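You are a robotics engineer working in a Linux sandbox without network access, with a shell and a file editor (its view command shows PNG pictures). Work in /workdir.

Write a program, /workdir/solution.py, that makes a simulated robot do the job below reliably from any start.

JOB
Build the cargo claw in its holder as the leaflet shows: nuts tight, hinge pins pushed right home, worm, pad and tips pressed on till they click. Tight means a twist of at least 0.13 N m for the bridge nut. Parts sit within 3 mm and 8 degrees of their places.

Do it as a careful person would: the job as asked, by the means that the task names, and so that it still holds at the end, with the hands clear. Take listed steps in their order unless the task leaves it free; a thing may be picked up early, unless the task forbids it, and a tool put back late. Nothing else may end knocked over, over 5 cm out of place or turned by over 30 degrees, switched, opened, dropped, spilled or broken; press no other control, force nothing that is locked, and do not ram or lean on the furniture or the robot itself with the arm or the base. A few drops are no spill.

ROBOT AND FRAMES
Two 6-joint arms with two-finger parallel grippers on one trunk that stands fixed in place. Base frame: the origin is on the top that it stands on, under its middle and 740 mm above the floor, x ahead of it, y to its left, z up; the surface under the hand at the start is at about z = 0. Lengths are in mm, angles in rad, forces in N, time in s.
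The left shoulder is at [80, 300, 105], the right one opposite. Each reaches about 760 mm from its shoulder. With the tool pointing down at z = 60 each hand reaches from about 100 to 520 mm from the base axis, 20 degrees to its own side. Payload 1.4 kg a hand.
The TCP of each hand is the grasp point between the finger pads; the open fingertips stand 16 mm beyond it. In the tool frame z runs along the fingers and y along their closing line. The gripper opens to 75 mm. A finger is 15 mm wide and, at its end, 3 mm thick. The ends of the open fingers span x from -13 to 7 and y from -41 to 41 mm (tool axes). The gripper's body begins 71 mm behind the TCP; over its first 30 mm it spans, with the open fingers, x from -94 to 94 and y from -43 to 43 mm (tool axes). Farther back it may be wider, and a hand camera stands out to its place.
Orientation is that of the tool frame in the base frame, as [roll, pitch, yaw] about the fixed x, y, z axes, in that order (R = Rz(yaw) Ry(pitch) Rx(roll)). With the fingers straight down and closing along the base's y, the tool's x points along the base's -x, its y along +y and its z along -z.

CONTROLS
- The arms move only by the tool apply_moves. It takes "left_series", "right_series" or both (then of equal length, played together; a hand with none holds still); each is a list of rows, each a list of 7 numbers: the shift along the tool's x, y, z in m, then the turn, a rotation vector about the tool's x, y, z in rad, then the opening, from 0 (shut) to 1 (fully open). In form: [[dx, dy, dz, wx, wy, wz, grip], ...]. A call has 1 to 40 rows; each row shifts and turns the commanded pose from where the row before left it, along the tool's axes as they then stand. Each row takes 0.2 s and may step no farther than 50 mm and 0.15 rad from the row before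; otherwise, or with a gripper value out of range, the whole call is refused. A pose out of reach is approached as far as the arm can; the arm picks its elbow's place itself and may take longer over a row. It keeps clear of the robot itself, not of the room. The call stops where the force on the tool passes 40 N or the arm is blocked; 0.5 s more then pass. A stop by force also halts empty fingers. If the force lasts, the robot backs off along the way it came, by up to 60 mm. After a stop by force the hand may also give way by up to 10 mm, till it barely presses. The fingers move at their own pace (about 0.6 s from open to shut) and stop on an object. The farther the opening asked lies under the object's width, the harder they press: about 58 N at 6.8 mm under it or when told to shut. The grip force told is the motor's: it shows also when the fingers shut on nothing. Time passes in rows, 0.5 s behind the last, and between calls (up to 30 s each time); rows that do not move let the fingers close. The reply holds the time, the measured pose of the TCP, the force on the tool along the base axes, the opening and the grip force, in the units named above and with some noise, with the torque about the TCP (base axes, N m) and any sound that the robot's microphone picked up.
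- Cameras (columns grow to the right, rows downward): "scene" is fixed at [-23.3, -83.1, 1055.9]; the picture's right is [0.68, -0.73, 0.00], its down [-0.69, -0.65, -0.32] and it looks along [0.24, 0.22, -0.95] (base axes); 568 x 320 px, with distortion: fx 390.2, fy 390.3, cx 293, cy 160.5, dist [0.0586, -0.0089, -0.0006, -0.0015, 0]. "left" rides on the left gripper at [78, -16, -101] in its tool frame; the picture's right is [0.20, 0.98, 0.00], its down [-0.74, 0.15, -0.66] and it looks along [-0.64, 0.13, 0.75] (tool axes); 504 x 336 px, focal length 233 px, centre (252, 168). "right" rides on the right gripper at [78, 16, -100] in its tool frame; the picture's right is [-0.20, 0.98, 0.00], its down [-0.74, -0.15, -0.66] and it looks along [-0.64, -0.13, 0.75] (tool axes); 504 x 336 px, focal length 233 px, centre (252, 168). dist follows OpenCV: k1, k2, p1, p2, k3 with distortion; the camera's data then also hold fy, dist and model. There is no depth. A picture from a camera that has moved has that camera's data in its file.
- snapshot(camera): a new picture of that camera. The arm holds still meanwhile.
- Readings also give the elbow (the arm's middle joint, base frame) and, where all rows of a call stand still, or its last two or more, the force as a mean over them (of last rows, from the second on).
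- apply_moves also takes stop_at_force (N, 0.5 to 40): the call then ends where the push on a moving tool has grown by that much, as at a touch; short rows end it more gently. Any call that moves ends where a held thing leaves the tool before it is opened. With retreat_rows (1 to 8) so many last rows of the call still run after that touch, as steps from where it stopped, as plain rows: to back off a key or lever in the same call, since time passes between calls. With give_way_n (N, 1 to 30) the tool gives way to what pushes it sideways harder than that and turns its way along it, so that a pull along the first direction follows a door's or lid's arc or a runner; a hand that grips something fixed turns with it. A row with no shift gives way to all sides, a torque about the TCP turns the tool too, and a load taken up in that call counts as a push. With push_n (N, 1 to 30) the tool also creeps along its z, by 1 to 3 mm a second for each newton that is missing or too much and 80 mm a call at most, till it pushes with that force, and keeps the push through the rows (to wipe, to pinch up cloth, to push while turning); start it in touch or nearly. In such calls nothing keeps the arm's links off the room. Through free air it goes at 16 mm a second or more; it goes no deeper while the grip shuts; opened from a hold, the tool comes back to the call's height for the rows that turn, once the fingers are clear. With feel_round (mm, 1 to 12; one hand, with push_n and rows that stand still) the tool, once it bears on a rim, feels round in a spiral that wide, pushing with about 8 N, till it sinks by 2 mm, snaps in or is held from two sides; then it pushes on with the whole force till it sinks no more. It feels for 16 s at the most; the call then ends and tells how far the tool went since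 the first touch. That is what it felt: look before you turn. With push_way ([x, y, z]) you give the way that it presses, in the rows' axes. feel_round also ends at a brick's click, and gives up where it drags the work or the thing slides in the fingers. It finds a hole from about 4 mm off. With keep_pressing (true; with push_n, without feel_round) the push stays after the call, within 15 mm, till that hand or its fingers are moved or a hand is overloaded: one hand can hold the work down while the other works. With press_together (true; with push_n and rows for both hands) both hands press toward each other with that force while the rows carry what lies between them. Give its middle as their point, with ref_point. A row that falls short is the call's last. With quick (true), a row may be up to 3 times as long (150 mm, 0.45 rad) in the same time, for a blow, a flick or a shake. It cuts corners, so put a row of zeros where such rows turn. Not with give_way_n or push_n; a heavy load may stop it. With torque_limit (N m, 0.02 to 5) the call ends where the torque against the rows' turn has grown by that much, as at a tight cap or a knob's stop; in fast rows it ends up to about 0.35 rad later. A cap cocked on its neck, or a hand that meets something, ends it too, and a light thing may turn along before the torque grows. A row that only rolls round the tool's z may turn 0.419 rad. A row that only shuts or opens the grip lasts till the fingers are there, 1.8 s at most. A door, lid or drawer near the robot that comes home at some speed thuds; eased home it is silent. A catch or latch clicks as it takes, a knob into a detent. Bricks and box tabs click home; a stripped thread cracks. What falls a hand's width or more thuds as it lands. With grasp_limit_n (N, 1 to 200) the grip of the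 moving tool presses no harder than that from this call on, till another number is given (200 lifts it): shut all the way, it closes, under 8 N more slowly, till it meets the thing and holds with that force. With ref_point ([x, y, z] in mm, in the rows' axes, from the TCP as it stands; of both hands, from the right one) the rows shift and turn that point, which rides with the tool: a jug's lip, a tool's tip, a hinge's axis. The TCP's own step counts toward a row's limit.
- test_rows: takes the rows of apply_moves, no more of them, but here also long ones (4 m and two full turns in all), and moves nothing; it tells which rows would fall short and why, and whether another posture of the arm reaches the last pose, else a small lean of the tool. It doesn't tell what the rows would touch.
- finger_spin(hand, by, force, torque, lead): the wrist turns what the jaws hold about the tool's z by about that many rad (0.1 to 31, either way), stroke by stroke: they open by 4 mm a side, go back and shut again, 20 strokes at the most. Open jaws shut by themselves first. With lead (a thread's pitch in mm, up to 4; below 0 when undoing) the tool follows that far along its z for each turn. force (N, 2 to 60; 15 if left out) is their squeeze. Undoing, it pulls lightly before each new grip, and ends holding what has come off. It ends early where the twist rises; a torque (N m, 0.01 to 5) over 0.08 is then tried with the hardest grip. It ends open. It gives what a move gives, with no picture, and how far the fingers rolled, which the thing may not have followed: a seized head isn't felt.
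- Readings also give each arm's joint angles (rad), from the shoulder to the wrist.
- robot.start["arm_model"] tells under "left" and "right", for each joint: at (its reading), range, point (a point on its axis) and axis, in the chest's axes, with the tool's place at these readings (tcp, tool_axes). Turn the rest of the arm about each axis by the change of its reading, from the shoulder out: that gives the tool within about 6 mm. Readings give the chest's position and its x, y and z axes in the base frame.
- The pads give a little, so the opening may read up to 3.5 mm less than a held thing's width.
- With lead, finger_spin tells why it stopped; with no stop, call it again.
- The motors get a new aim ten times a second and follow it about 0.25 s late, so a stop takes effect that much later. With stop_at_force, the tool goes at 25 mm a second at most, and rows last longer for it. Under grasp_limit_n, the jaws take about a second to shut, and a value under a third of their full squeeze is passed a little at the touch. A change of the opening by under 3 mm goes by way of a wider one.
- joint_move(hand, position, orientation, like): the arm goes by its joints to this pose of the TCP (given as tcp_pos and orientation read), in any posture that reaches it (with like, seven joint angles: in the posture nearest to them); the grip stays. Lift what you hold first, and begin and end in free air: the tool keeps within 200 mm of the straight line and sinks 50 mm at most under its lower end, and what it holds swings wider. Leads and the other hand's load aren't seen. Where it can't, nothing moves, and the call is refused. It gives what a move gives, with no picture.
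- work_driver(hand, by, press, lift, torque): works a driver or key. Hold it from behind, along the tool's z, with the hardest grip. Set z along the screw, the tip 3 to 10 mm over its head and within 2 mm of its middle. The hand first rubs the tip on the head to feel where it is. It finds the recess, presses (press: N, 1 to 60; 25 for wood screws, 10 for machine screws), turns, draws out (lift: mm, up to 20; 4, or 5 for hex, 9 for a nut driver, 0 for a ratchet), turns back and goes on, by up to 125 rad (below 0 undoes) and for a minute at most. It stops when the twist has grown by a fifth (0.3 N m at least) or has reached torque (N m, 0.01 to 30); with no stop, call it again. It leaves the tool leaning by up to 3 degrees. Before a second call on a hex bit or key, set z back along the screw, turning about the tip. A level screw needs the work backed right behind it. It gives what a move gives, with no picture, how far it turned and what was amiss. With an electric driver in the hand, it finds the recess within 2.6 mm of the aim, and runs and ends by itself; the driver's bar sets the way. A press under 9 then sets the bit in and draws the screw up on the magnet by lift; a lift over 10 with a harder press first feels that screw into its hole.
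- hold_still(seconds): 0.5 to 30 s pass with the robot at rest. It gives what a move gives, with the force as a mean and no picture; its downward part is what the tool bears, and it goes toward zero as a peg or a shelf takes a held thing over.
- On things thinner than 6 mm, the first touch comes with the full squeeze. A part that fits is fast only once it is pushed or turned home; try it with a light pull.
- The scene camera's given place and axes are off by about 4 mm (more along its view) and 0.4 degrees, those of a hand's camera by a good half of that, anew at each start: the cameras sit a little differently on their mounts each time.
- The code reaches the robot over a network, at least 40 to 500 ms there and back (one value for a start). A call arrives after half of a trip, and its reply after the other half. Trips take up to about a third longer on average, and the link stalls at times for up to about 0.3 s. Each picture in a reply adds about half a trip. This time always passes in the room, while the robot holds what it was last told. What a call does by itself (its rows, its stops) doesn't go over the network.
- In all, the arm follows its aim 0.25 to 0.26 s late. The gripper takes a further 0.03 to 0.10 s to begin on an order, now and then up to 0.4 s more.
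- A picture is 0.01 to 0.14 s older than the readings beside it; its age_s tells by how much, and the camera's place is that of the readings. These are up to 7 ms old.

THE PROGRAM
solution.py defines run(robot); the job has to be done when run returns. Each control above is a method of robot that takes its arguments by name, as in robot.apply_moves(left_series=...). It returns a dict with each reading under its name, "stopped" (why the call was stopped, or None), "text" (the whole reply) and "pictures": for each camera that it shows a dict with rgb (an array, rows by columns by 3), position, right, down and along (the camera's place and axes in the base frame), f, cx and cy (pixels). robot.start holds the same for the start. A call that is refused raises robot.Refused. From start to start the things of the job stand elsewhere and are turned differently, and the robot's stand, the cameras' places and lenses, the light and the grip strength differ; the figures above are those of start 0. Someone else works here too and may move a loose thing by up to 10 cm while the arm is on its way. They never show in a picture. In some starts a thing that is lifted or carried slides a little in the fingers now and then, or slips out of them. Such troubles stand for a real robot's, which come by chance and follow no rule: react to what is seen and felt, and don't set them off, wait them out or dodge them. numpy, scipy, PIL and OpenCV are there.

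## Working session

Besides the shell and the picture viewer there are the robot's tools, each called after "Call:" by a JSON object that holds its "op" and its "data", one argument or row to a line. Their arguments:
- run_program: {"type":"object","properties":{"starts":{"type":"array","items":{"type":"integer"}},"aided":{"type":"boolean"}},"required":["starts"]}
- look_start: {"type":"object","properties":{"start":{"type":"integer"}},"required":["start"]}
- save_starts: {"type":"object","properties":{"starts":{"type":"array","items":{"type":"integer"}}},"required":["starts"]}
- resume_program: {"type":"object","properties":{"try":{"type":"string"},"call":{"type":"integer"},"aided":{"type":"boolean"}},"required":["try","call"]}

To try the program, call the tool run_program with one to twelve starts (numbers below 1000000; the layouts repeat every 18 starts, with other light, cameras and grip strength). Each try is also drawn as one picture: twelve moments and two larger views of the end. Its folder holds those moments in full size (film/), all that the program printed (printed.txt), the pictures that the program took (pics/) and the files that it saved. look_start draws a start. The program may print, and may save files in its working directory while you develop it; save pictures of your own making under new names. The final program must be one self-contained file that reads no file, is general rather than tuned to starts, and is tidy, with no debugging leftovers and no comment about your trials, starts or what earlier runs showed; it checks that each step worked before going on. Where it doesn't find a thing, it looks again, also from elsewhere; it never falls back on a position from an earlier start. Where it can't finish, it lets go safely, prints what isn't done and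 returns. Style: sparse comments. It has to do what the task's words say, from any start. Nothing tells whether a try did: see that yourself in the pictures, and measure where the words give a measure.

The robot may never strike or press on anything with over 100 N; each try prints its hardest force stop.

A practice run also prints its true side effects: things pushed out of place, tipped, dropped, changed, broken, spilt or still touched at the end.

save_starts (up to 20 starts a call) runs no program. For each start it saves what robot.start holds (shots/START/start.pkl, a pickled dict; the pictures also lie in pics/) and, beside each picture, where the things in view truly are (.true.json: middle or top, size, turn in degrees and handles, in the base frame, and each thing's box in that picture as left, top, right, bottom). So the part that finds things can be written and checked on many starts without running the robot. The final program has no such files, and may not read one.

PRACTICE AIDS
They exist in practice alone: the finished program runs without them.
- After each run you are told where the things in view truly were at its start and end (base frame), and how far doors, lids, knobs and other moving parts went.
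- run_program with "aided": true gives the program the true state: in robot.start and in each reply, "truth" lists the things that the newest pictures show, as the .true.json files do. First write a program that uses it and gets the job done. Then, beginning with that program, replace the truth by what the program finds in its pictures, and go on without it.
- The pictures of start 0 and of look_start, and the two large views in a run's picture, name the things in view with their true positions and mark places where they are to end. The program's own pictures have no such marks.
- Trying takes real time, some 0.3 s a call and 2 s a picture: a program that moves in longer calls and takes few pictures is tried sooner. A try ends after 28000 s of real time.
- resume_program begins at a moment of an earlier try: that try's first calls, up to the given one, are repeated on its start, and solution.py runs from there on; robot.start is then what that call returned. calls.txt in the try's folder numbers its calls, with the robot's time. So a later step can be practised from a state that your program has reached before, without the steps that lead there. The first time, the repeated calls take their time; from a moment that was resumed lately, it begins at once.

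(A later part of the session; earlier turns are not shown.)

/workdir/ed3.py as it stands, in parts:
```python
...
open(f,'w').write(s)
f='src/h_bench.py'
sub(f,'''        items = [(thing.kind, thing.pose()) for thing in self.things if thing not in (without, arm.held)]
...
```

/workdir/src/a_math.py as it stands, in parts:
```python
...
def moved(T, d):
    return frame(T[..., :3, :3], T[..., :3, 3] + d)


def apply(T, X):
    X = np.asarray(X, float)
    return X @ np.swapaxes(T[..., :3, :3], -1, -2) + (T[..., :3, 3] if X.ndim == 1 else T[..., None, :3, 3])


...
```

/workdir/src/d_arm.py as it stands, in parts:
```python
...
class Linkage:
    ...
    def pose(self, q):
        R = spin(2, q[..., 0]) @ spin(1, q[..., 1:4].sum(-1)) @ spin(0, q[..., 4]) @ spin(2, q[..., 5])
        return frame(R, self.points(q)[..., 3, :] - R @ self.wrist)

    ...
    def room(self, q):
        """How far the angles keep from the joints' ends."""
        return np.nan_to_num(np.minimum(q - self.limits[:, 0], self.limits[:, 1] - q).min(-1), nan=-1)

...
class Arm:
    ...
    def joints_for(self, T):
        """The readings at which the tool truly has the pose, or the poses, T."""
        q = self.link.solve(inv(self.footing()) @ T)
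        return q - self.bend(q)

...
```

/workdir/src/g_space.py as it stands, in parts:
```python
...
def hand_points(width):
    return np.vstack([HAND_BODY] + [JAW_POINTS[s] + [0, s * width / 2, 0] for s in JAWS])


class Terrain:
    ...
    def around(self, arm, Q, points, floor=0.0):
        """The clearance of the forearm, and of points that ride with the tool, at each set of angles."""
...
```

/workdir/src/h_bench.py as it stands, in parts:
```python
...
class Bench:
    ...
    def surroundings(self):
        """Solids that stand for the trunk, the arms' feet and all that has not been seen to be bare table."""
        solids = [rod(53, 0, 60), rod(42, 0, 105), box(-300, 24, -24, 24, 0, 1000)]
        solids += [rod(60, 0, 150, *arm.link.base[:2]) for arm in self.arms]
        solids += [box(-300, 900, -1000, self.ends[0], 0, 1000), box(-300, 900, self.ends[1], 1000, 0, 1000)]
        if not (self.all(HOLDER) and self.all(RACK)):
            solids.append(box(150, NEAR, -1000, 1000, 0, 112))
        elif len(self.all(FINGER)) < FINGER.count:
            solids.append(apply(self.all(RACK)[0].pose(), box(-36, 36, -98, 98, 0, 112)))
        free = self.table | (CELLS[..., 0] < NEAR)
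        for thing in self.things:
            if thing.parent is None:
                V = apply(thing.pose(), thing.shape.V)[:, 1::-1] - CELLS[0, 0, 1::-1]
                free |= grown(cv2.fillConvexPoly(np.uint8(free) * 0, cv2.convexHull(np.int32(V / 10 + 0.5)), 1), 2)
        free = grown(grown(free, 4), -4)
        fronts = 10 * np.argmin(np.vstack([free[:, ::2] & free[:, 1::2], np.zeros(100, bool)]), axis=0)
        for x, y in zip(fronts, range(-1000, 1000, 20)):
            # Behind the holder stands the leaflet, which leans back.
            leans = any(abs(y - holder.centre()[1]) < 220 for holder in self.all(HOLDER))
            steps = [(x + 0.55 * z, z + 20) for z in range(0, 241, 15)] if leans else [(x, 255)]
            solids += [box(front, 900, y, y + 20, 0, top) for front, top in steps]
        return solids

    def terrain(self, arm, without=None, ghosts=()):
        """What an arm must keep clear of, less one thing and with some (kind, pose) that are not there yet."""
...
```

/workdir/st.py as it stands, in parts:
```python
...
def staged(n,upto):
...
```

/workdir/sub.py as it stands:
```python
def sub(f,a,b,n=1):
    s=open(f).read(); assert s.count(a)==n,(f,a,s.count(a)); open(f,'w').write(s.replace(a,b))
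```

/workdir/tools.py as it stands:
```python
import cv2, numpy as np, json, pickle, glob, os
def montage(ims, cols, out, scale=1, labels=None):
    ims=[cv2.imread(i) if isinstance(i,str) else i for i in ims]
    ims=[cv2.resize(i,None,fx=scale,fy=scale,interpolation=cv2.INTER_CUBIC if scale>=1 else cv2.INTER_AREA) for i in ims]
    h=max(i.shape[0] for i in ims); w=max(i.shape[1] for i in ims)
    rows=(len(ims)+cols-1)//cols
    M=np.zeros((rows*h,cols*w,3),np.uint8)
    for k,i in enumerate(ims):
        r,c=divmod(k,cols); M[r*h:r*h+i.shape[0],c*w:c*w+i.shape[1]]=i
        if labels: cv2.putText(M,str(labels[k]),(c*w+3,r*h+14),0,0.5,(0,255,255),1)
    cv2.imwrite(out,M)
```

```bash
cd /workdir && cat src/f_world.py; cat lib.py
```

```text
# ---------------------------------------------------------------- where the things are

def lying(kind, T, mm, deg, sink=0.01):
    """Covariance of a thing that rests at T and is unsure in its place and heading alone."""
    A = adjoint(frame(T[:3, :3].T))
    return A @ spread([mm, mm, sink], [0.01, 0.01, 0.01 if kind.round and abs(T[2, 2]) > 0.9 else deg]) @ A.T


class Thing:
    """A shape with an uncertain pose on the table, on another thing or in a hand."""

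    def __init__(self, belief, kind, T, cov):
        self.belief, self.kind, self.block = belief, kind, belief.add(0, 0)
        self.shape, self.middle, self.radius = kind.shape, kind.middle, kind.radius
        self.seat = self.width = self.grip = self.exit = None
        self.score, self.shown = 1, 0
        self.put(None, T, cov)

    def put(self, parent, T, cov):
        self.parent, self.origin = parent, T
        self.belief.reset(self.block, cov)

    def local(self):
        return self.origin @ twist(self.belief.x[self.block])

    def place(self):
        """The pose, and its world twist per change of the belief."""
        W, G = self.parent.place() if self.parent else (np.eye(4), np.zeros((6, len(self.belief.x))))
        W = W @ self.local()
        G[:, self.block] = adjoint(W)
        return W, G

    def centre(self):
        return apply(self.pose(), self.middle)

    def gap(self, other):
        return norm(self.centre() - other.centre())

    def pose(self):
        if self.parent is None:
            return self.local()
        return (self.parent.tool() if isinstance(self.parent, Arm) else self.parent.pose()) @ self.local()


class View:
    """A fresh picture of a hand camera, in which things can be measured."""

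    def __init__(self, arm, things, pic=None):
        self.arm, self.things, self.belief = arm, things, arm.belief
        self.pic = pic or arm.snapshot()
        FITS.clear()  #dev

    def hand(self):
        T = inv(self.arm.lens_pose())
        return [(PALM, T)] + [(JAWS[s], T @ shift(0, s * self.arm.width / 2)) for s in JAWS]

    def others(self, thing, T):
        """The hand, and the things that lie before or behind the one at T."""
        eye, items = inv(self.arm.camera()[0]), self.hand()
        P = apply(T, thing.middle)
        for other in self.things:
            if other is not thing:
                U = eye @ other.pose()
                Q = apply(U, other.middle)
                if rad(angle(P, Q)) < 1.2 * (thing.radius / norm(P) + other.radius / norm(Q)) + 0.05:
                    items.append((other.shape, U))
        return items

    def blur(self, thing, T):
        """Covariance of what a model's flaws make of a fitted pose; depth is the least sure."""
        P = apply(T, thing.middle)
        along, scale = T[:3, :3].T @ unit(P), norm(P) / self.pic.f
        cov = spread(0.15 * scale + 0.03, np.degrees(0.2 * scale / thing.radius))
        cov[:3, :3] += np.outer(along, along) * ((0.8 if thing.kind in PARTS else 0.12) * scale * norm(P) / thing.radius) ** 2
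        A = adjoint(shift(*thing.middle))
        return A @ cov @ A.T

    def haze(self, part, T):
        """Covariance for what one picture hardly tells of a small part: its distance, and its tilt toward the camera."""
        P, A, cov = apply(T, part.middle), adjoint(shift(*part.middle)), np.zeros((6, 6))
        along = np.outer(*[unit(P) @ T[:3, :3]] * 2)
        cov[:3, :3], cov[3:, 3:] = along * (norm(P) / 12) ** 2, (np.eye(3) - along) * (2.5 * norm(P) / self.pic.f / part.radius) ** 2
        return A @ cov @ A.T

    def spacing(self, thing, T):
        return float(np.clip(thing.radius * self.pic.f / norm(apply(T, thing.middle)) / 25, 1.3, 3))

    def fit(self, thing, slack=0):
        """Fits a thing about where it is believed to be, give or take a further covariance."""
        (C, eye), (W, G) = self.arm.camera(), thing.place()
        H, T = adjoint(inv(W)) @ (G - eye), inv(C) @ W
        cov, P = H @ self.belief.P @ H.T + self.blur(thing, T) + slack, apply(T, thing.middle)
        J = (np.eye(3) - np.outer(unit(P), unit(P))) @ T[:3, :3] @ np.c_[np.eye(3), -skew(thing.middle)]
        reach = 3 * np.sqrt(np.linalg.eigvalsh(J @ cov @ J.T)[-1]) * self.pic.f / max(P[2], 30)
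        step = self.spacing(thing, T)
        if reach > 5:
            fit = search_fit(self.pic, thing.shape, T, cov, self.others(thing, T), min(reach, 60), step=step)
        else:
            fit = Fit(self.pic, thing.shape, T, cov, self.others(thing, T), step=step)
        fit.H, fit.change = H, untwist(inv(T) @ fit.T)
        fit.before = cov + self.haze(thing, T) * (thing.kind in PARTS)
        fit.shown, fit.tinted, _, _, fit.bare = self.likeness(thing.kind, fit.T, self.others(thing, fit.T))
        fit.alike = fit.count > 15 and (fit.tinted > 0.5 or (fit.score > 0.55 and fit.bare < 0.35))
        return fit

    def take(self, fit):
        """Learns from a fit; the less so, the farther the linear model has had to stretch."""
        stretch = min(0.3, 2 * norm(fit.change[3:]) + norm(fit.change[:3]) / 300)
        after = inv(inv(fit.before) + fit.info)
        self.belief.absorb(fit.H, fit.before, after @ np.linalg.solve(fit.cov, fit.change), after + stretch ** 2 * (fit.before - after))
        return stretch

    def measure(self, thing, score=0.45, surprise=6.0, again=True):
        """Fits a thing and, if the fit is good, learns from it."""
        fit = self.fit(thing)
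        fit.good = fit.alike and fit.score > score and fit.surprise < surprise
        if again: FITS.append((thing, fit))  #dev
        if fit.good and self.take(fit) > 0.08 and again:
            self.measure(thing, score, surprise, False)
        return fit

    def measure_jaws(self):
        """Learns from the sight of the jaws' blades how the camera sits on the hand."""
        blades = Shape([s for side in JAWS for s in placed(shift(0, side * self.arm.width / 2), JAWS[side].solids[:4])])
        T, H = inv(self.arm.lens_pose()), np.zeros((6, len(self.belief.x)))
        H[:, self.arm.mount] = -adjoint(inv(T))
        cov = H @ self.belief.P @ H.T + spread(0.15, 0.1)
        fit = search_fit(self.pic, blades, T, cov, [(PALM, T)], 14)
        if fit.score > 0.45 and fit.surprise < 6:
            self.belief.absorb(H, cov, untwist(inv(T) @ fit.T), fit.cov)
        return fit

    def sees(self, thing, margin=0):
        P = apply(inv(self.arm.camera()[0]) @ thing.pose(), thing.middle)
        return 40 < P[2] and norm(P) < 560 and self.pic.inside(self.pic.project(P), -margin * thing.radius * self.pic.f / P[2])

    def covered(self, things=None):
        """The pixels that the hand and the known things account for."""
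        eye, mask = inv(self.arm.camera()[0]), np.zeros(self.pic.rgb.shape[:2], np.uint8)
        for shape, T in self.hand() + [(thing.shape, eye @ thing.pose()) for thing in (self.things if things is None else things)]:
            for V, _ in shape.solids:
                P = apply(T, V)
                if P[:, 2].min() > 20:
                    cv2.fillConvexPoly(mask, cv2.convexHull(np.round(self.pic.project(P)).astype(np.int32)), 1)
        return grown(mask, 2)

    def likeness(self, kind, T, others=(), covered=None):
        """How much of a thing at T is in sight, how much of that has its tints, how much of its surroundings
        is table, the middle of its leading tints, and how much of its place is table."""
        P = apply(T, kind.shape.V)
        grid = self.pic.window(P)
        if grid.size < 18 or P[:, 2].min() < 20:
            return 0, 0, 0, None, 0
        rays, (u, v) = self.pic.rays(grid.reshape(-1, 2)), np.moveaxis(grid, -1, 0)
        depth, solid, _ = kind.shape.cast(T, rays)
        body, material = np.isfinite(depth).reshape(u.shape), kind.shape.material[solid].reshape(u.shape)
        plain = (first_hits(others, rays)[0] >= depth).reshape(u.shape) if covered is None else ~covered[v, u]
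        tint, core, ring = self.pic.tints[v, u], grown(body, -1) & plain, grown(body, 3) & ~grown(body, 1) & plain
        leading = body & plain & (SHOWS[material] & kind.key).any(-1) & ~SHOWS[material, 0]
        if not core.any() or not leading.any():
            return 0, 0, 0, None, 0
        shown = (body & plain).sum() / body.sum() * self.pic.inside(self.pic.project(P), 0).mean()
        clean, bare = (tint[ring] == 0).sum() / (ring.sum() + 1), (tint[core] == 0).mean()
        return shown, SHOWS[material, tint][core].mean(), clean, grid[leading].mean(0), bare

    def ground(self, uv, height):
        """The point at some height that a pixel shows."""
        C = self.arm.camera()[0]
        ray = C[:3, :3] @ self.pic.rays(np.asarray(uv, float))
        return C[:3, 3] + ray * (height - C[2, 3]) / min(ray[2], -0.05)

    def patches(self, kind, covered):
        """Middles of the unexplained patches that have a kind's tints and about its size."""
        mask = grown(grown(kind.key[self.pic.tints] & ~covered, -1), 1)
        _, _, boxes, middles = cv2.connectedComponentsWithStats(mask.astype(np.uint8))
        eye = self.arm.camera()[0][:3, 3]
        for (_, _, width, height, area), uv in zip(boxes[1:], middles[1:]):
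            spot = self.ground(uv, 10)
            scale = norm(spot - eye) / self.pic.f / norm(self.pic.rays(uv))
            if norm(spot - eye) < min(520, 2 * eye[2]) and spot[0] > -40 and area > 15:
                if 0.3 < np.sqrt(area) * scale / kind.radius and max(width, height) * scale / kind.radius < 3.6:
                    yield uv

    def doubt(self, W):
        """Covariance of the camera's pose, as it shows in a thing at W."""
        H = adjoint(inv(W)) @ self.arm.camera()[1]
        return H @ self.belief.P @ H.T

    def guesses(self, kind, uv, covered):
        """The best fits of a kind, in any of its ways of lying, to the patch at uv."""
        C, rough = self.arm.camera()[0], []
        for rest in kind.rests:
            middle = apply(rest, kind.middle)
            W = moved(rest, self.ground(uv, middle[2]) - middle)
            for last in (False, False, True)[kind in PARTS:]:
                shown, tinted, clean, at, _ = self.likeness(kind, inv(C) @ W, covered=covered)
                if at is not None and not last:
                    W = moved(W, self.ground(uv, middle[2]) - self.ground(at, middle[2]))
            rough.append((tinted * clean * (shown > 0.4), W))
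        for rating, W in sorted(rough, key=lambda pair: -pair[0])[:3]:
            if rating > 0.3:
                probe, T = Thing(Belief(), kind, W, 0), inv(C) @ W
                cov = lying(kind, W, 3 + kind.radius / 6, 10, 1) + self.doubt(W)
                fit = search_fit(self.pic, kind.shape, T, cov, self.others(probe, T), 5 + kind.radius / 6, step=self.spacing(probe, T))
                shown, tinted, clean = self.likeness(kind, fit.T, covered=covered)[:3]
                if shown > 0.6 and fit.count > 18 and fit.score > 0.55 and fit.score * tinted * clean > (0.5 if kind in PARTS else 0.36):
                    found, middle = C @ fit.T, apply(W, kind.middle)
                    turn = rot(UP * rotvec(found[:3, :3] @ W[:3, :3].T)) @ W[:3, :3]
                    spot = self.ground(self.pic.project(apply(fit.T, kind.middle)), middle[2])
                    yield fit.score * tinted * clean, kind, frame(turn, spot - turn @ kind.middle)

    def adopt(self, kind, W):
        """Adds a thing at W if the picture bears it out."""
        thing = Thing(self.belief, kind, W, lying(kind, W, 15, 5))
        if self.measure(thing, 0.55, 4.5).good:
            self.things[:] = [old for old in self.things if old.parent or old.gap(thing) > 0.5 * min(kind.radius, old.radius)]
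            self.things.append(thing)

    def discover(self, kinds, near=None):
        covered, eye = self.covered(), inv(self.arm.camera()[0])
        found = [guess for kind in kinds for uv in self.patches(kind, covered)
                 if near is None or norm(self.ground(uv, 10) - near) < 640 for guess in self.guesses(kind, uv, covered)]
        taken = []
        for _, kind, W in sorted(found, key=lambda guess: -guess[0]):
            P = apply(eye @ W, kind.middle)
            if all(rad(angle(P, other)) > 0.8 * radius / norm(other) for other, radius in taken):
                taken.append((P, kind.radius))
                self.adopt(kind, W)

    def discover_fingers(self, rack):
        for slot in SLOTS:
            poses = rack.pose() @ slot @ RACK.turns
            probes = [Thing(self.belief, FINGER, W, lying(FINGER, W, 1.5, 1.5, 0.2) + spread(0.01, 1)) for W in poses
                      if not any(old.kind is FINGER and norm(old.pose()[:3, 3] - W[:3, 3]) < 20 for old in self.things)]
            fits = [(self.fit(probe), probe) for probe in probes if self.sees(probe)]
            fit, probe = max(fits, key=lambda pair: pair[0].score * pair[0].tinted, default=(None, None))
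            if fit and fit.shown > 0.6 and fit.score > 0.5 and fit.tinted > 0.7:
                self.take(fit)
                self.things.append(probe)

    def study(self):
        """Measures the known things in sight, forgets loose ones that are gone, and adds new ones."""
        for thing in sorted(self.things, key=lambda thing: -thing.radius):
            if thing.parent is None and self.sees(thing, thing.kind not in PARTS) and (thing.kind not in PARTS or self.sure()):
                fit = self.measure(thing)
                if thing.kind in PARTS and not fit.good and fit.shown > 0.75 and fit.bare > 0.5:
                    self.things.remove(thing)
        for kind in (HOLDER, RACK):
            if not any(thing.kind is kind for thing in self.things):
                self.discover([kind])
        for thing in list(self.things):
            if thing.kind is RACK and self.sure():
                self.discover_fingers(thing)
            if thing.kind is HOLDER and self.sure():
                self.discover(PARTS, thing.centre())

    def sure(self):
        """Whether the camera's tilt is known well enough to tell small things apart by their places."""
        return np.trace(self.doubt(np.eye(4))[3:5, 3:5]) < rad(1.2) ** 2
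import glob,os,sys,pickle,time
sys.path.insert(0,'/workdir')
for _f in sorted(glob.glob('/workdir/src/*.py')): exec(compile(open(_f).read(),_f,'exec'))
from tools import montage
np.set_printoptions(precision=2,suppress=True,linewidth=170)
def draw(pic,lines,k=3,win=None,gam=0.7):
    im=pic.rgb[:,:,::-1]
    if win is None: win=(0,0,504,336)
    x0,y0,w,h=win
    M=np.array([[k,0,-k*x0+(k-1)/2],[0,k,-k*y0+(k-1)/2]],float)
    o=cv2.warpAffine(im,M,(int(w*k),int(h*k)),flags=cv2.INTER_CUBIC); o=(255*np.clip(o/230.,0,1)**gam).astype(np.uint8)
    for uv,c in lines:
        for i,p in enumerate(uv):
            q=M@[p[0],p[1],1]
            if abs(q).max()>1e4: continue
            cc=c if isinstance(c,tuple) else ((0,200,0) if c[i]>0.3 else (0,0,255))
            cv2.circle(o,(int(q[0]*8),int(q[1]*8)),8,cc,-1,cv2.LINE_AA,3)
    return o
def fituv(f): return (f.line.pic.project(apply(f.T,f.line.X)),f.w)
class Fake:
    def __init__(s,n): s.start=pickle.load(open(f'/workdir/shots/{n}/start.pkl','rb'))
DOWN=np.diag([-1,1,-1.])
def lean(a,t,p=(0,0,0),roll=0): return frame((turn_z(a)@turn_y(-t)@turn_z(roll))[:3,:3]@DOWN,p)
def which(robot):
    p=robot.start['pictures']['scene']['position']
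    return int(np.argmin([np.linalg.norm(pickle.load(open(f'/workdir/shots/{s}/start.pkl','rb'))['pictures']['scene']['position']-p) for s in range(18)]))
def notes(t): return [l for l in t.split('\n') if l.strip() and not any(l.startswith(k) for k in ('clock','left_','right_','chest')) and 'allow a turn' not in l and l!='taken' and not l.startswith(('stops so far','hardest press'))]
LOG=open('log.txt','w') if 'runs' in os.getcwd() else sys.stdout
def log(*a): print(*a,file=LOG,flush=True)
RECORD=[]; FITS=[]
class Spy:
    "wraps the robot: keeps the last truth"
    def __init__(s,robot): s.r=robot; s.start=robot.start; s.Refused=robot.Refused; s.truth=robot.start.get('truth'); s.clock=0; s.calls=0
    def __getattr__(s,k):
        f=getattr(s.r,k)
        def g(*a,**kw):
            r=f(*a,**kw); s.calls+=1; s.last=r; s.clock=r.get('clock',s.clock)
            if k=='snapshot': s.truth=r.get('truth')
            return r
        return g
def record(v,b,**kw):
    A=v.arm; os.makedirs('mine',exist_ok=True); j=os.path.abspath('mine/%03d.png'%len(RECORD)); cv2.imwrite(j,v.pic.rgb[:,:,::-1],[cv2.IMWRITE_PNG_COMPRESSION,1])
    RECORD.append(dict(h=A.name,png=j,f=v.pic.f,c=v.pic.centre+0.5,q=[a.q.copy() for a in b.arms],way=A.way.copy(),w=[a.width for a in b.arms],truth=b.robot.truth,C=A.camera()[0],**kw))
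def replay(b,r):
    for a,q,w in zip(b.arms,r['q'],r['w']): a.note(a.link.pose(q)); a.width=w
    A=b.arms[r['h']=='right']; A.way=r['way'].copy()
    return A,Picture(dict(rgb=rgb_of(r),f=r['f'],cx=r['c'][0],cy=r['c'][1]))
def refine(builder,P,obs,fixed=(),iters=4,psig=3.0,wide=2.0,verbose=True):
    """obs: list of dict(pic,T,T0,cov,others). joint fit of parameters and poses"""
    keys=[k for k in P if k not in fixed]; P=dict(P); P0=dict(P)
    for it in range(iters):
        sh=Shape(builder(P)); dV=[]
        for k in keys:
            Q=dict(P); Q[k]+=0.01; dV.append((np.vstack([V for V,_ in builder(Q)])-sh.V)/0.01)
        dV=np.array(dV); A=np.eye(len(keys))/psig**2; b=np.array([(P0[k]-P[k]) for k in keys])/psig**2; sc=[]
        for o in obs:
            f=Fit(o['pic'],sh,o['T0'],o['cov'],o.get('others',()),o['T'],(wide if it<iters-2 else 1.2,),step=o.get('step',2.5))
            o['T']=f.T; o['fit']=f; l=f.line; sc.append(f.score)
            if f.count<6: continue
            r,w,J=l.match(f.T,wide*0.7 if it<iters-2 else 0.8)
            e=sh.ends[l.edge]; dX=dV[:,e[:,0]]*(1-l.t)[None,:,None]+dV[:,e[:,1]]*l.t[None,:,None]
            K=np.einsum('knj,nj->nk',dX,J[:,:3]); pr=inv(o['cov'])
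            Hjj=J.T@(J*w[:,None])+pr; Hjk=J.T@(K*w[:,None]); gj=J.T@(w*r)-pr@untwist(inv(o['T0'])@f.T)
            A+=K.T@(K*w[:,None])-Hjk.T@np.linalg.solve(Hjj,Hjk); b+=K.T@(w*r)-Hjk.T@np.linalg.solve(Hjj,gj)
        d=np.linalg.solve(A,b)
        for k,x in zip(keys,d): P[k]+=x
    sd=np.sqrt(np.diag(inv(A)))
    if verbose: print('score',np.mean(sc).round(3),', '.join('%s=%.2f'%(k,P[k])+('?' if s>0.25 else '') for k,s in zip(keys,sd)))
    return P
def G(p): return type('o',(),p)
SH={'bearing bridge':'bridge','bridge nut':'nut','bronze bush':'bush','claw servo':'servo','hinge pin':'pin','palm pad':'pad','rubber tip':'tip','toothed finger':'finger','worm gear':'worm'}
def tpose(t):
    "pose of my model from a truth entry (upright things)"
    n=SH[t['name']]; c=t['centre']; y=t['yaw']; T=shift(c[0],c[1],t['foot_top_z'][0])
    if n=='servo': return T@turn_z(y+90)@shift(0,-10.1)
    if n=='finger': return T@turn_z(y)@shift(1.3)
    if n=='bridge': return T@turn_z(y+90)
    if n=='pin': return shift(*c)@turn_z(y+90)@shift(1)
    return T@turn_z(y)
class Rec:
    def __init__(s,d): s.start=pickle.load(open(d+'/start.pkl','rb')); s.rec=pickle.load(open(d+'/rec.pkl','rb'))
    def truths(s):
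        T={}
        for r in s.rec:
            for t in r['truth'] or []:
                if t['name'] in SH: T[(t['name'],tuple(t['centre']))]=t
        return [T[k] for k in sorted(T)]
DBG=[]
def spy_views(b):
    "record every view"
    old=View.__init__
    def init(v,arm,things,pic=None):
        old(v,arm,things,pic)
        if pic is None: record(v,b,tag=sys._getframe(1).f_code.co_name,clock=b.robot.clock)
    View.__init__=init
def truth_error(b,TR):
    o=[]
    for th in b.things:
        m=[t for t in TR if SH.get(t['name'])==th.kind.name and norm(tpose(t)[:3,3]-th.pose()[:3,3])<25]
        if m:
            e=tpose(m[0])[:3,3]-th.pose()[:3,3]; dy=0 if th.kind.round else wrap(yaw_of(tpose(m[0]))-yaw_of(th.pose()),360/len(th.kind.turns) if th.kind is not PIN else 360)
            if norm(e)>3.5 or abs(dy)>4: o.append('%s e%.0f y%.0f'%(th.kind.name,norm(e),dy))
        else: o.append('%s@%s/%.0f'%(th.kind.name,th.pose()[:2,3].round().astype(int),yaw_of(th.pose())))
    return ' '.join(o)
def dump(b,name='bench.pkl'):
    r=b.robot; b.robot=None
    for a in b.arms: a.robot=None
    class P(pickle.Pickler):
        def persistent_id(s,o):
            if isinstance(o,Kind): return ('k',o.name)
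            if isinstance(o,Shape):
                for k in KINDS.values():
                    if k.shape is o: return ('s',k.name)
    P(open(name,'wb')).dump(b); b.robot=r
    for a in b.arms: a.robot=r
def undump(name,robot=None):
    class U(pickle.Unpickler):
        def persistent_load(s,p): return KINDS[p[1]] if p[0]=='k' else KINDS[p[1]].shape
    b=U(open(name,'rb')).load(); b.robot=robot
    for a in b.arms: a.robot=robot
    return b
KINDS={k.name:k for k in PARTS+[HOLDER,RACK]}
SHOWN=[0]
def show(view,fits):
    "log the fits of a view and keep a picture of them"
    SHOWN[0]+=1; n=len(RECORD)-1
    log('    #%d'%n,' '.join('%s:%.2f/%.1f%s'%(t.kind.name,f.score,f.surprise,'' if f.good else '!') for t,f in fits), (untwist(inv(shift(*PINCH))@fits[0][0].local())[:3] if isinstance(fits[0][0].parent,Arm) else ''))
    if RECORD: RECORD[-1]['fits']=[(t.kind.name,f.T,f.good,f.line.pic.project(apply(f.T,f.line.X)).astype(np.float32),getattr(f,'w',np.zeros(len(f.line))).astype(np.float32)) for t,f in fits]; RECORD[-1]['items']=[(t.kind.name,inv(view.arm.camera()[0])@t.pose()) for t in view.things]; RECORD[-1]['lens']=view.arm.lens_pose()
def tell(b,part):
    m=[t for t in getattr(b.robot,'truth',None) or [] if SH.get(t['name'])==part.kind.name and norm(t['centre']-part.centre())<25]
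    h=[t for t in getattr(b.robot,'truth',None) or [] if 'holder' in t['name']]
    return ['true %s yaw %s z %s'%(np.array(t['centre']),t['yaw'],t['foot_top_z']) for t in m]
def checkpoint(b):
    if 'runs' in os.getcwd():
        n=b.robot.calls; dump(b,'bench%d.pkl'%n); log('CHECKPOINT',n,b.robot.clock,'cpu %.0f'%time.process_time()); pickle.dump(RECORD,open('rec.pkl','wb'))

def rgb_of(r): return cv2.imread(r['png'])[:,:,::-1].copy() if isinstance(r['png'],str) else cv2.imdecode(r['png'],1)
def pic_of(r): return Picture(dict(rgb=rgb_of(r),f=r['f'],cx=r['c'][0],cy=r['c'][1]))
def resume(robot,path):
    "continue from a checkpoint pickle"
    robot=Spy(robot); b=undump('/workdir/runs/'+path,robot); robot.calls=int(re.findall(r'\d+',path)[-1]); robot.clock=robot.start['clock']; spy_views(b)
    b.__dict__.setdefault('shunned',[])
    for a in b.arms:
        if not hasattr(a,'flex'): a.flex,a.strain=b.belief.add(0,a.FLEX/2),np.zeros(6)
    return b
BIAS=[0]
def TEST_BIAS(k): return BIAS[0]*(k==0)
```

```bash
cd /workdir && cp -r src bak/src_2025b && cat > t7.py <<'EOF'
from st import *
B,seats=staged(1,PIN)
seat=seats[2]; arm=B.arms[1]; t=B.terrain(arm); k=PIN
pts=hand_points(11.8+LOOSE)[::2]
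for g,grip in enumerate(k.grips):
    poses=(seat.pose()@seat.turns@grip)
    lift=-seat.way()*(seat.entry+HOVER)
    Q=arm.joints_for(poses); room=arm.link.room(Q); tilt=np.degrees(np.arccos(np.clip(-poses[:,2,2],-1,1)))
    ok=(room>0.07)&(tilt<68)
    if not ok.any(): continue
    c0=t.around(arm,Q[ok],pts); Q1=arm.joints_for(moved(poses[ok],lift)); r1=arm.link.room(Q1); c1=t.around(arm,np.nan_to_num(Q1),pts)
    print(apply(grip,PINCH).round(),'z',grip[:3,2].round(2),'x',grip[:3,0].round(1),'room',room[ok].max().round(2),c0.max(),'| hover',r1.max().round(2),c1.max())
EOF
OMP_NUM_THREADS=1 python t7.py 2>&1 | head -70
```

```text
[-14.   0.   4.] z [-0.42  0.   -0.91] x [-0.9  0.   0.4] room 0.11 0.0 | hover 0.16 0.0
[-14.   0.   4.] z [-0.34  0.   -0.94] x [-0.9  0.   0.3] room 0.18 0.0 | hover 0.22 0.0
[-14.   0.   4.] z [-0.26  0.   -0.97] x [-1.   0.   0.3] room 0.25 0.0 | hover 0.28 0.0
[-14.   0.   4.] z [-0.17  0.   -0.98] x [-1.   0.   0.2] room 0.33 0.0 | hover 0.34 0.0
[-14.   0.   4.] z [-0.09  0.   -1.  ] x [-1.   0.   0.1] room 0.4 0.0 | hover 0.4 0.0
[-14.   0.   4.] z [ 0.  0. -1.] x [-1.  0. -0.] room 0.47 0.0 | hover 0.46 0.0
[-14.   0.   4.] z [ 0.09  0.   -1.  ] x [-1.   0.  -0.1] room 0.53 0.0 | hover 0.51 1.5504181672694446
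[-14.   0.   4.] z [ 0.17  0.   -0.98] x [-1.   0.  -0.2] room 0.6 -0.0 | hover 0.57 3.606631855856006
[-14.   0.   4.] z [ 0.26  0.   -0.97] x [-1.   0.  -0.3] room 0.67 0.0 | hover 0.62 6.188133952513062
[-14.   0.   4.] z [ 0.34  0.   -0.94] x [-0.9  0.  -0.3] room 0.73 0.0 | hover 0.66 5.0
[-14.   0.   4.] z [ 0.42  0.   -0.91] x [-0.9  0.  -0.4] room 0.73 0.0 | hover 0.65 3.4474384084893797
[-14.   0.   4.] z [ 0.5   0.   -0.87] x [-0.9  0.  -0.5] room 0.68 0.0 | hover 0.63 3.5934069081819433
[-14.   0.   4.] z [ 0.57  0.   -0.82] x [-0.8  0.  -0.6] room 0.61 5.0 | hover 0.57 1.0
[-14.   0.   4.] z [ 0.64  0.   -0.77] x [-0.8  0.  -0.6] room 0.55 5.0 | hover 0.52 1.0
[-14.   0.   4.] z [ 0.71  0.   -0.71] x [-0.7  0.  -0.7] room 0.48 5.0 | hover 0.46 0.0
[-18.   0.   4.] z [-0.42  0.   -0.91] x [-0.9  0.   0.4] room 0.12 0.0 | hover 0.16 0.0
[-18.   0.   4.] z [-0.34  0.   -0.94] x [-0.9  0.   0.3] room 0.19 0.0 | hover 0.22 0.0
[-18.   0.   4.] z [-0.26  0.   -0.97] x [-1.   0.   0.3] room 0.26 0.0 | hover 0.28 0.0
[-18.   0.   4.] z [-0.17  0.   -0.98] x [-1.   0.   0.2] room 0.33 0.0 | hover 0.34 0.0
[-18.   0.   4.] z [-0.09  0.   -1.  ] x [-1.   0.   0.1] room 0.4 0.0 | hover 0.4 0.0
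[-18.   0.   4.] z [ 0.  0. -1.] x [-1.  0. -0.] room 0.47 0.0 | hover 0.46 0.0
[-18.   0.   4.] z [ 0.09  0.   -1.  ] x [-1.   0.  -0.1] room 0.53 0.0 | hover 0.51 1.5506268481737562
[-18.   0.   4.] z [ 0.17  0.   -0.98] x [-1.   0.  -0.2] room 0.6 -0.0 | hover 0.56 5.0
[-18.   0.   4.] z [ 0.26  0.   -0.97] x [-1.   0.  -0.3] room 0.66 0.0 | hover 0.61 8.137645650244082
[-18.   0.   4.] z [ 0.34  0.   -0.94] x [-0.9  0.  -0.3] room 0.72 0.0 | hover 0.65 5.0
[-18.   0.   4.] z [ 0.42  0.   -0.91] x [-0.9  0.  -0.4] room 0.72 0.0 | hover 0.64 3.4478441465965846
[-18.   0.   4.] z [ 0.5   0.   -0.87] x [-0.9  0.  -0.5] room 0.67 3.1195153535676017 | hover 0.62 2.5
[-18.   0.   4.] z [ 0.57  0.   -0.82] x [-0.8  0.  -0.6] room 0.61 5.0 | hover 0.57 1.0
[-18.   0.   4.] z [ 0.64  0.   -0.77] x [-0.8  0.  -0.6] room 0.54 5.0 | hover 0.52 1.0
[-18.   0.   4.] z [ 0.71  0.   -0.71] x [-0.7  0.  -0.7] room 0.47 5.0 | hover 0.46 0.0
[-21.   0.   4.] z [-0.42  0.   -0.91] x [-0.9  0.   0.4] room 0.12 0.0 | hover 0.17 0.0
[-21.   0.   4.] z [-0.34  0.   -0.94] x [-0.9  0.   0.3] room 0.19 0.0 | hover 0.23 0.0
[-21.   0.   4.] z [-0.26  0.   -0.97] x [-1.   0.   0.3] room 0.26 0.0 | hover 0.28 0.0
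[-21.   0.   4.] z [-0.17  0.   -0.98] x [-1.   0.   0.2] room 0.33 0.0 | hover 0.34 0.0
[-21.   0.   4.] z [-0.09  0.   -1.  ] x [-1.   0.   0.1] room 0.4 0.0 | hover 0.4 0.0
[-21.   0.   4.] z [ 0.  0. -1.] x [-1.  0. -0.] room 0.47 0.0 | hover 0.45 -0.0
[-21.   0.   4.] z [ 0.09  0.   -1.  ] x [-1.   0.  -0.1] room 0.53 0.0 | hover 0.51 1.7793718173357804
[-21.   0.   4.] z [ 0.17  0.   -0.98] x [-1.   0.  -0.2] room 0.6 0.0 | hover 0.56 5.7158963478051374
[-21.   0.   4.] z [ 0.26  0.   -0.97] x [-1.   0.  -0.3] room 0.66 0.0 | hover 0.61 9.819314925392824
[-21.   0.   4.] z [ 0.34  0.   -0.94] x [-0.9  0.  -0.3] room 0.72 0.0 | hover 0.65 5.0
[-21.   0.   4.] z [ 0.42  0.   -0.91] x [-0.9  0.  -0.4] room 0.72 0.0 | hover 0.63 3.4481554054826566
[-21.   0.   4.] z [ 0.5   0.   -0.87] x [-0.9  0.  -0.5] room 0.67 5.0 | hover 0.62 2.5
[-21.   0.   4.] z [ 0.57  0.   -0.82] x [-0.8  0.  -0.6] room 0.6 5.0 | hover 0.57 1.0
[-21.   0.   4.] z [ 0.64  0.   -0.77] x [-0.8  0.  -0.6] room 0.54 5.0 | hover 0.51 1.0
[-21.   0.   4.] z [ 0.71  0.   -0.71] x [-0.7  0.  -0.7] room 0.47 5.0 | hover 0.46 0.0
```

```bash
cd /workdir && python - <<'EOF'
from sub import sub
sub('src/h_bench.py',"rod(60, 0, 150, *arm.link.base[:2])","rod(52, 0, 150, *arm.link.base[:2])")
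EOF
export OMP_NUM_THREADS=1
(python st.py pin 1,3,11 > o1.txt 2>&1; python fake.py 1 > f1.txt 2>&1) &
(python fake.py 15 > f15.txt 2>&1) ; wait; cat o1.txt; cut -c1-110 f1.txt | tail -32;  cut -c1-110 f15.txt | tail -8
```

```text
1 [ 326. -369.] [ 376. -143.] [-985.0, 525.0] -,1.5/16  -,0.8/27  -,3.4/11  -,1.1/43 | with others -,1.5/16  -,0.8/27  -,3.4/11  -,1.1/43
3 [276. -17.] [353. 213.] [-632, 683] 2.2/8,1.8/37  0.9/43,1.0/8  1.2/11,1.3/32  2.4/2,0.8/11 | with others 2.2/8,1.8/37  0.9/43,1.0/8  1.2/11,1.3/32  2.4/2,0.8/11
11 [326. -67.] [380. 184.] [-682, 633] 4.4/1,2.2/10  0.9/43,1.0/11  1.2/11,1.3/35  -,0.8/11 | with others 4.4/1,2.2/10  0.9/43,1.0/11  1.2/11,1.3/35  -,0.8/11
===== 1
MOVE 5 servo right 6.5 [ 104. -522.   22.] -> [ 326. -369.   27.] lean 25 [ 0.  10.1 38.8] [ 0.    0.   21.92]
MOVE 38 worm right 2.2 [ 388. -636.   16.] -> [ 326. -369.   52.] lean 15 [ 0.  0. 17.] [ 0.    0.   31.19]
MOVE 74 bush right 3.5 [ 175. -611.    5.] -> [ 326. -369.   74.] lean 10 [ 0.  -0.   9.5] [ 0.   0.  16.4]
MOVE 114 bridge right 3.6 [ 300. -534.    9.] -> [ 326. -369.   77.] lean 10 [0.  0.  9.8] [ 0.    0.   24.05]
MOVE 152 nut right 2.5 [ 209. -563.    7.] -> [ 299. -369.   93.] lean 15 [ 0.  0. 12.] [ 0.    0.   18.24]
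MOVE 182 nut right 2.4 [ 240. -636.    7.] -> [ 353. -369.   93.] lean 20 [ 0.  0. 12.] [ 0.    0.   18.54]
TIGHTEN 215 right lean 5 224
TIGHTEN 392 right lean 5 224
MOVE 570 pad right 3.7 [ 345. -733.    8.] -> [ 326. -369.   89.] lean 20 [ 0.  0. 10.] [ 0.    0.   22.49]
MOVE 603 finger left 6.0 [410. -63.  61.] -> [125.   5.   0.] lean 30 [17.  0. 51.] [ 0.    0.   66.98]
MOVE 635 finger right 3.5 [125.   7.  50.] -> [ 293. -337.   52.] lean 10 [11.  0. 42.] [ 0.    0.   74.85]
MOVE 674 finger left 6.3 [ 387. -116.   61.] -> [125.   5.   0.] lean 35 [17.  0. 51.] [ 0.    0.   67.09]
MOVE 707 finger right 3.5 [125.   7.  50.] -> [ 294. -402.   52.] lean 15 [11.  0. 42.] [ 0.    0.   75.19]
MOVE 744 finger right 2.6 [ 340. -222.   60.] -> [ 358. -336.   52.] lean 20 [17.  0. 51.] [ 0.    0.   66.53]
MOVE 784 finger right 2.5 [ 363. -169.   60.] -> [ 359. -401.   52.] lean 20 [17.  0. 51.] [ 0.    0.   66.56]
MOVE 817 pin right 7.4 [ 216. -104.    6.] -> [ 285. -393.   64.] lean 35 [-14.    0.    3.8] [ 0.    0.   18.
MOVE 879 pin right 4.8 [ 213. -181.    6.] -> [ 350. -410.   64.] lean 30 [-21.    0.    3.8] [ 0.   0.  18.8]
MOVE 924 pin right 3.8 [ 141. -111.    6.] -> [ 367. -345.   64.] lean 0 [-18.    0.    3.8] [ 0.   0.  16.9]
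MOVE 979 pin right 3.0 [ 148. -180.    6.] -> [ 302. -328.   64.] lean 5 [-18.    0.    3.8] [ 0.    0.   17.3
MOVE 1021 tip right 3.2 [ 366. -685.   10.] -> [ 289. -333.  141.] lean 20 [ 0.  0. 11.] [ 0.    0.   25.49]
MOVE 1053 tip right 3.1 [ 531. -680.   10.] -> [ 362. -405.  141.] lean 35 [-0.  0. 11.] [ 0.    0.   26.01]
MOVE 1088 tip right 3.1 [ 433. -467.   10.] -> [ 361. -333.  141.] lean 20 [ 0.  0. 11.] [ 0.    0.   25.49]
MOVE 1117 tip right 3.0 [ 399. -567.   10.] -> [ 290. -405.  141.] lean 15 [ 0.  0. 11.] [ 0.    0.   25.19]
clock 1155.600000000002 cpu 110.80852961540222 rss 208.248
  File "/workdir/src/k_job.py", line 84, in fill
    self.attempt(lambda: self.fill_one(seats), 6)
    ~~~~~~~~~~~~^^^^^^^^^^^^^^^^^^^^^^^^^^^^^^^^^
  File "/workdir/src/k_job.py", line 64, in attempt
    raise Setback(trouble)
lib.Setback: the tip cannot be reached

clock 1047.700000000003 cpu 199.1159393787384 rss 219.896
```

```bash
cd /workdir && cp drive.py solution.py
```

```text
(no output)
```

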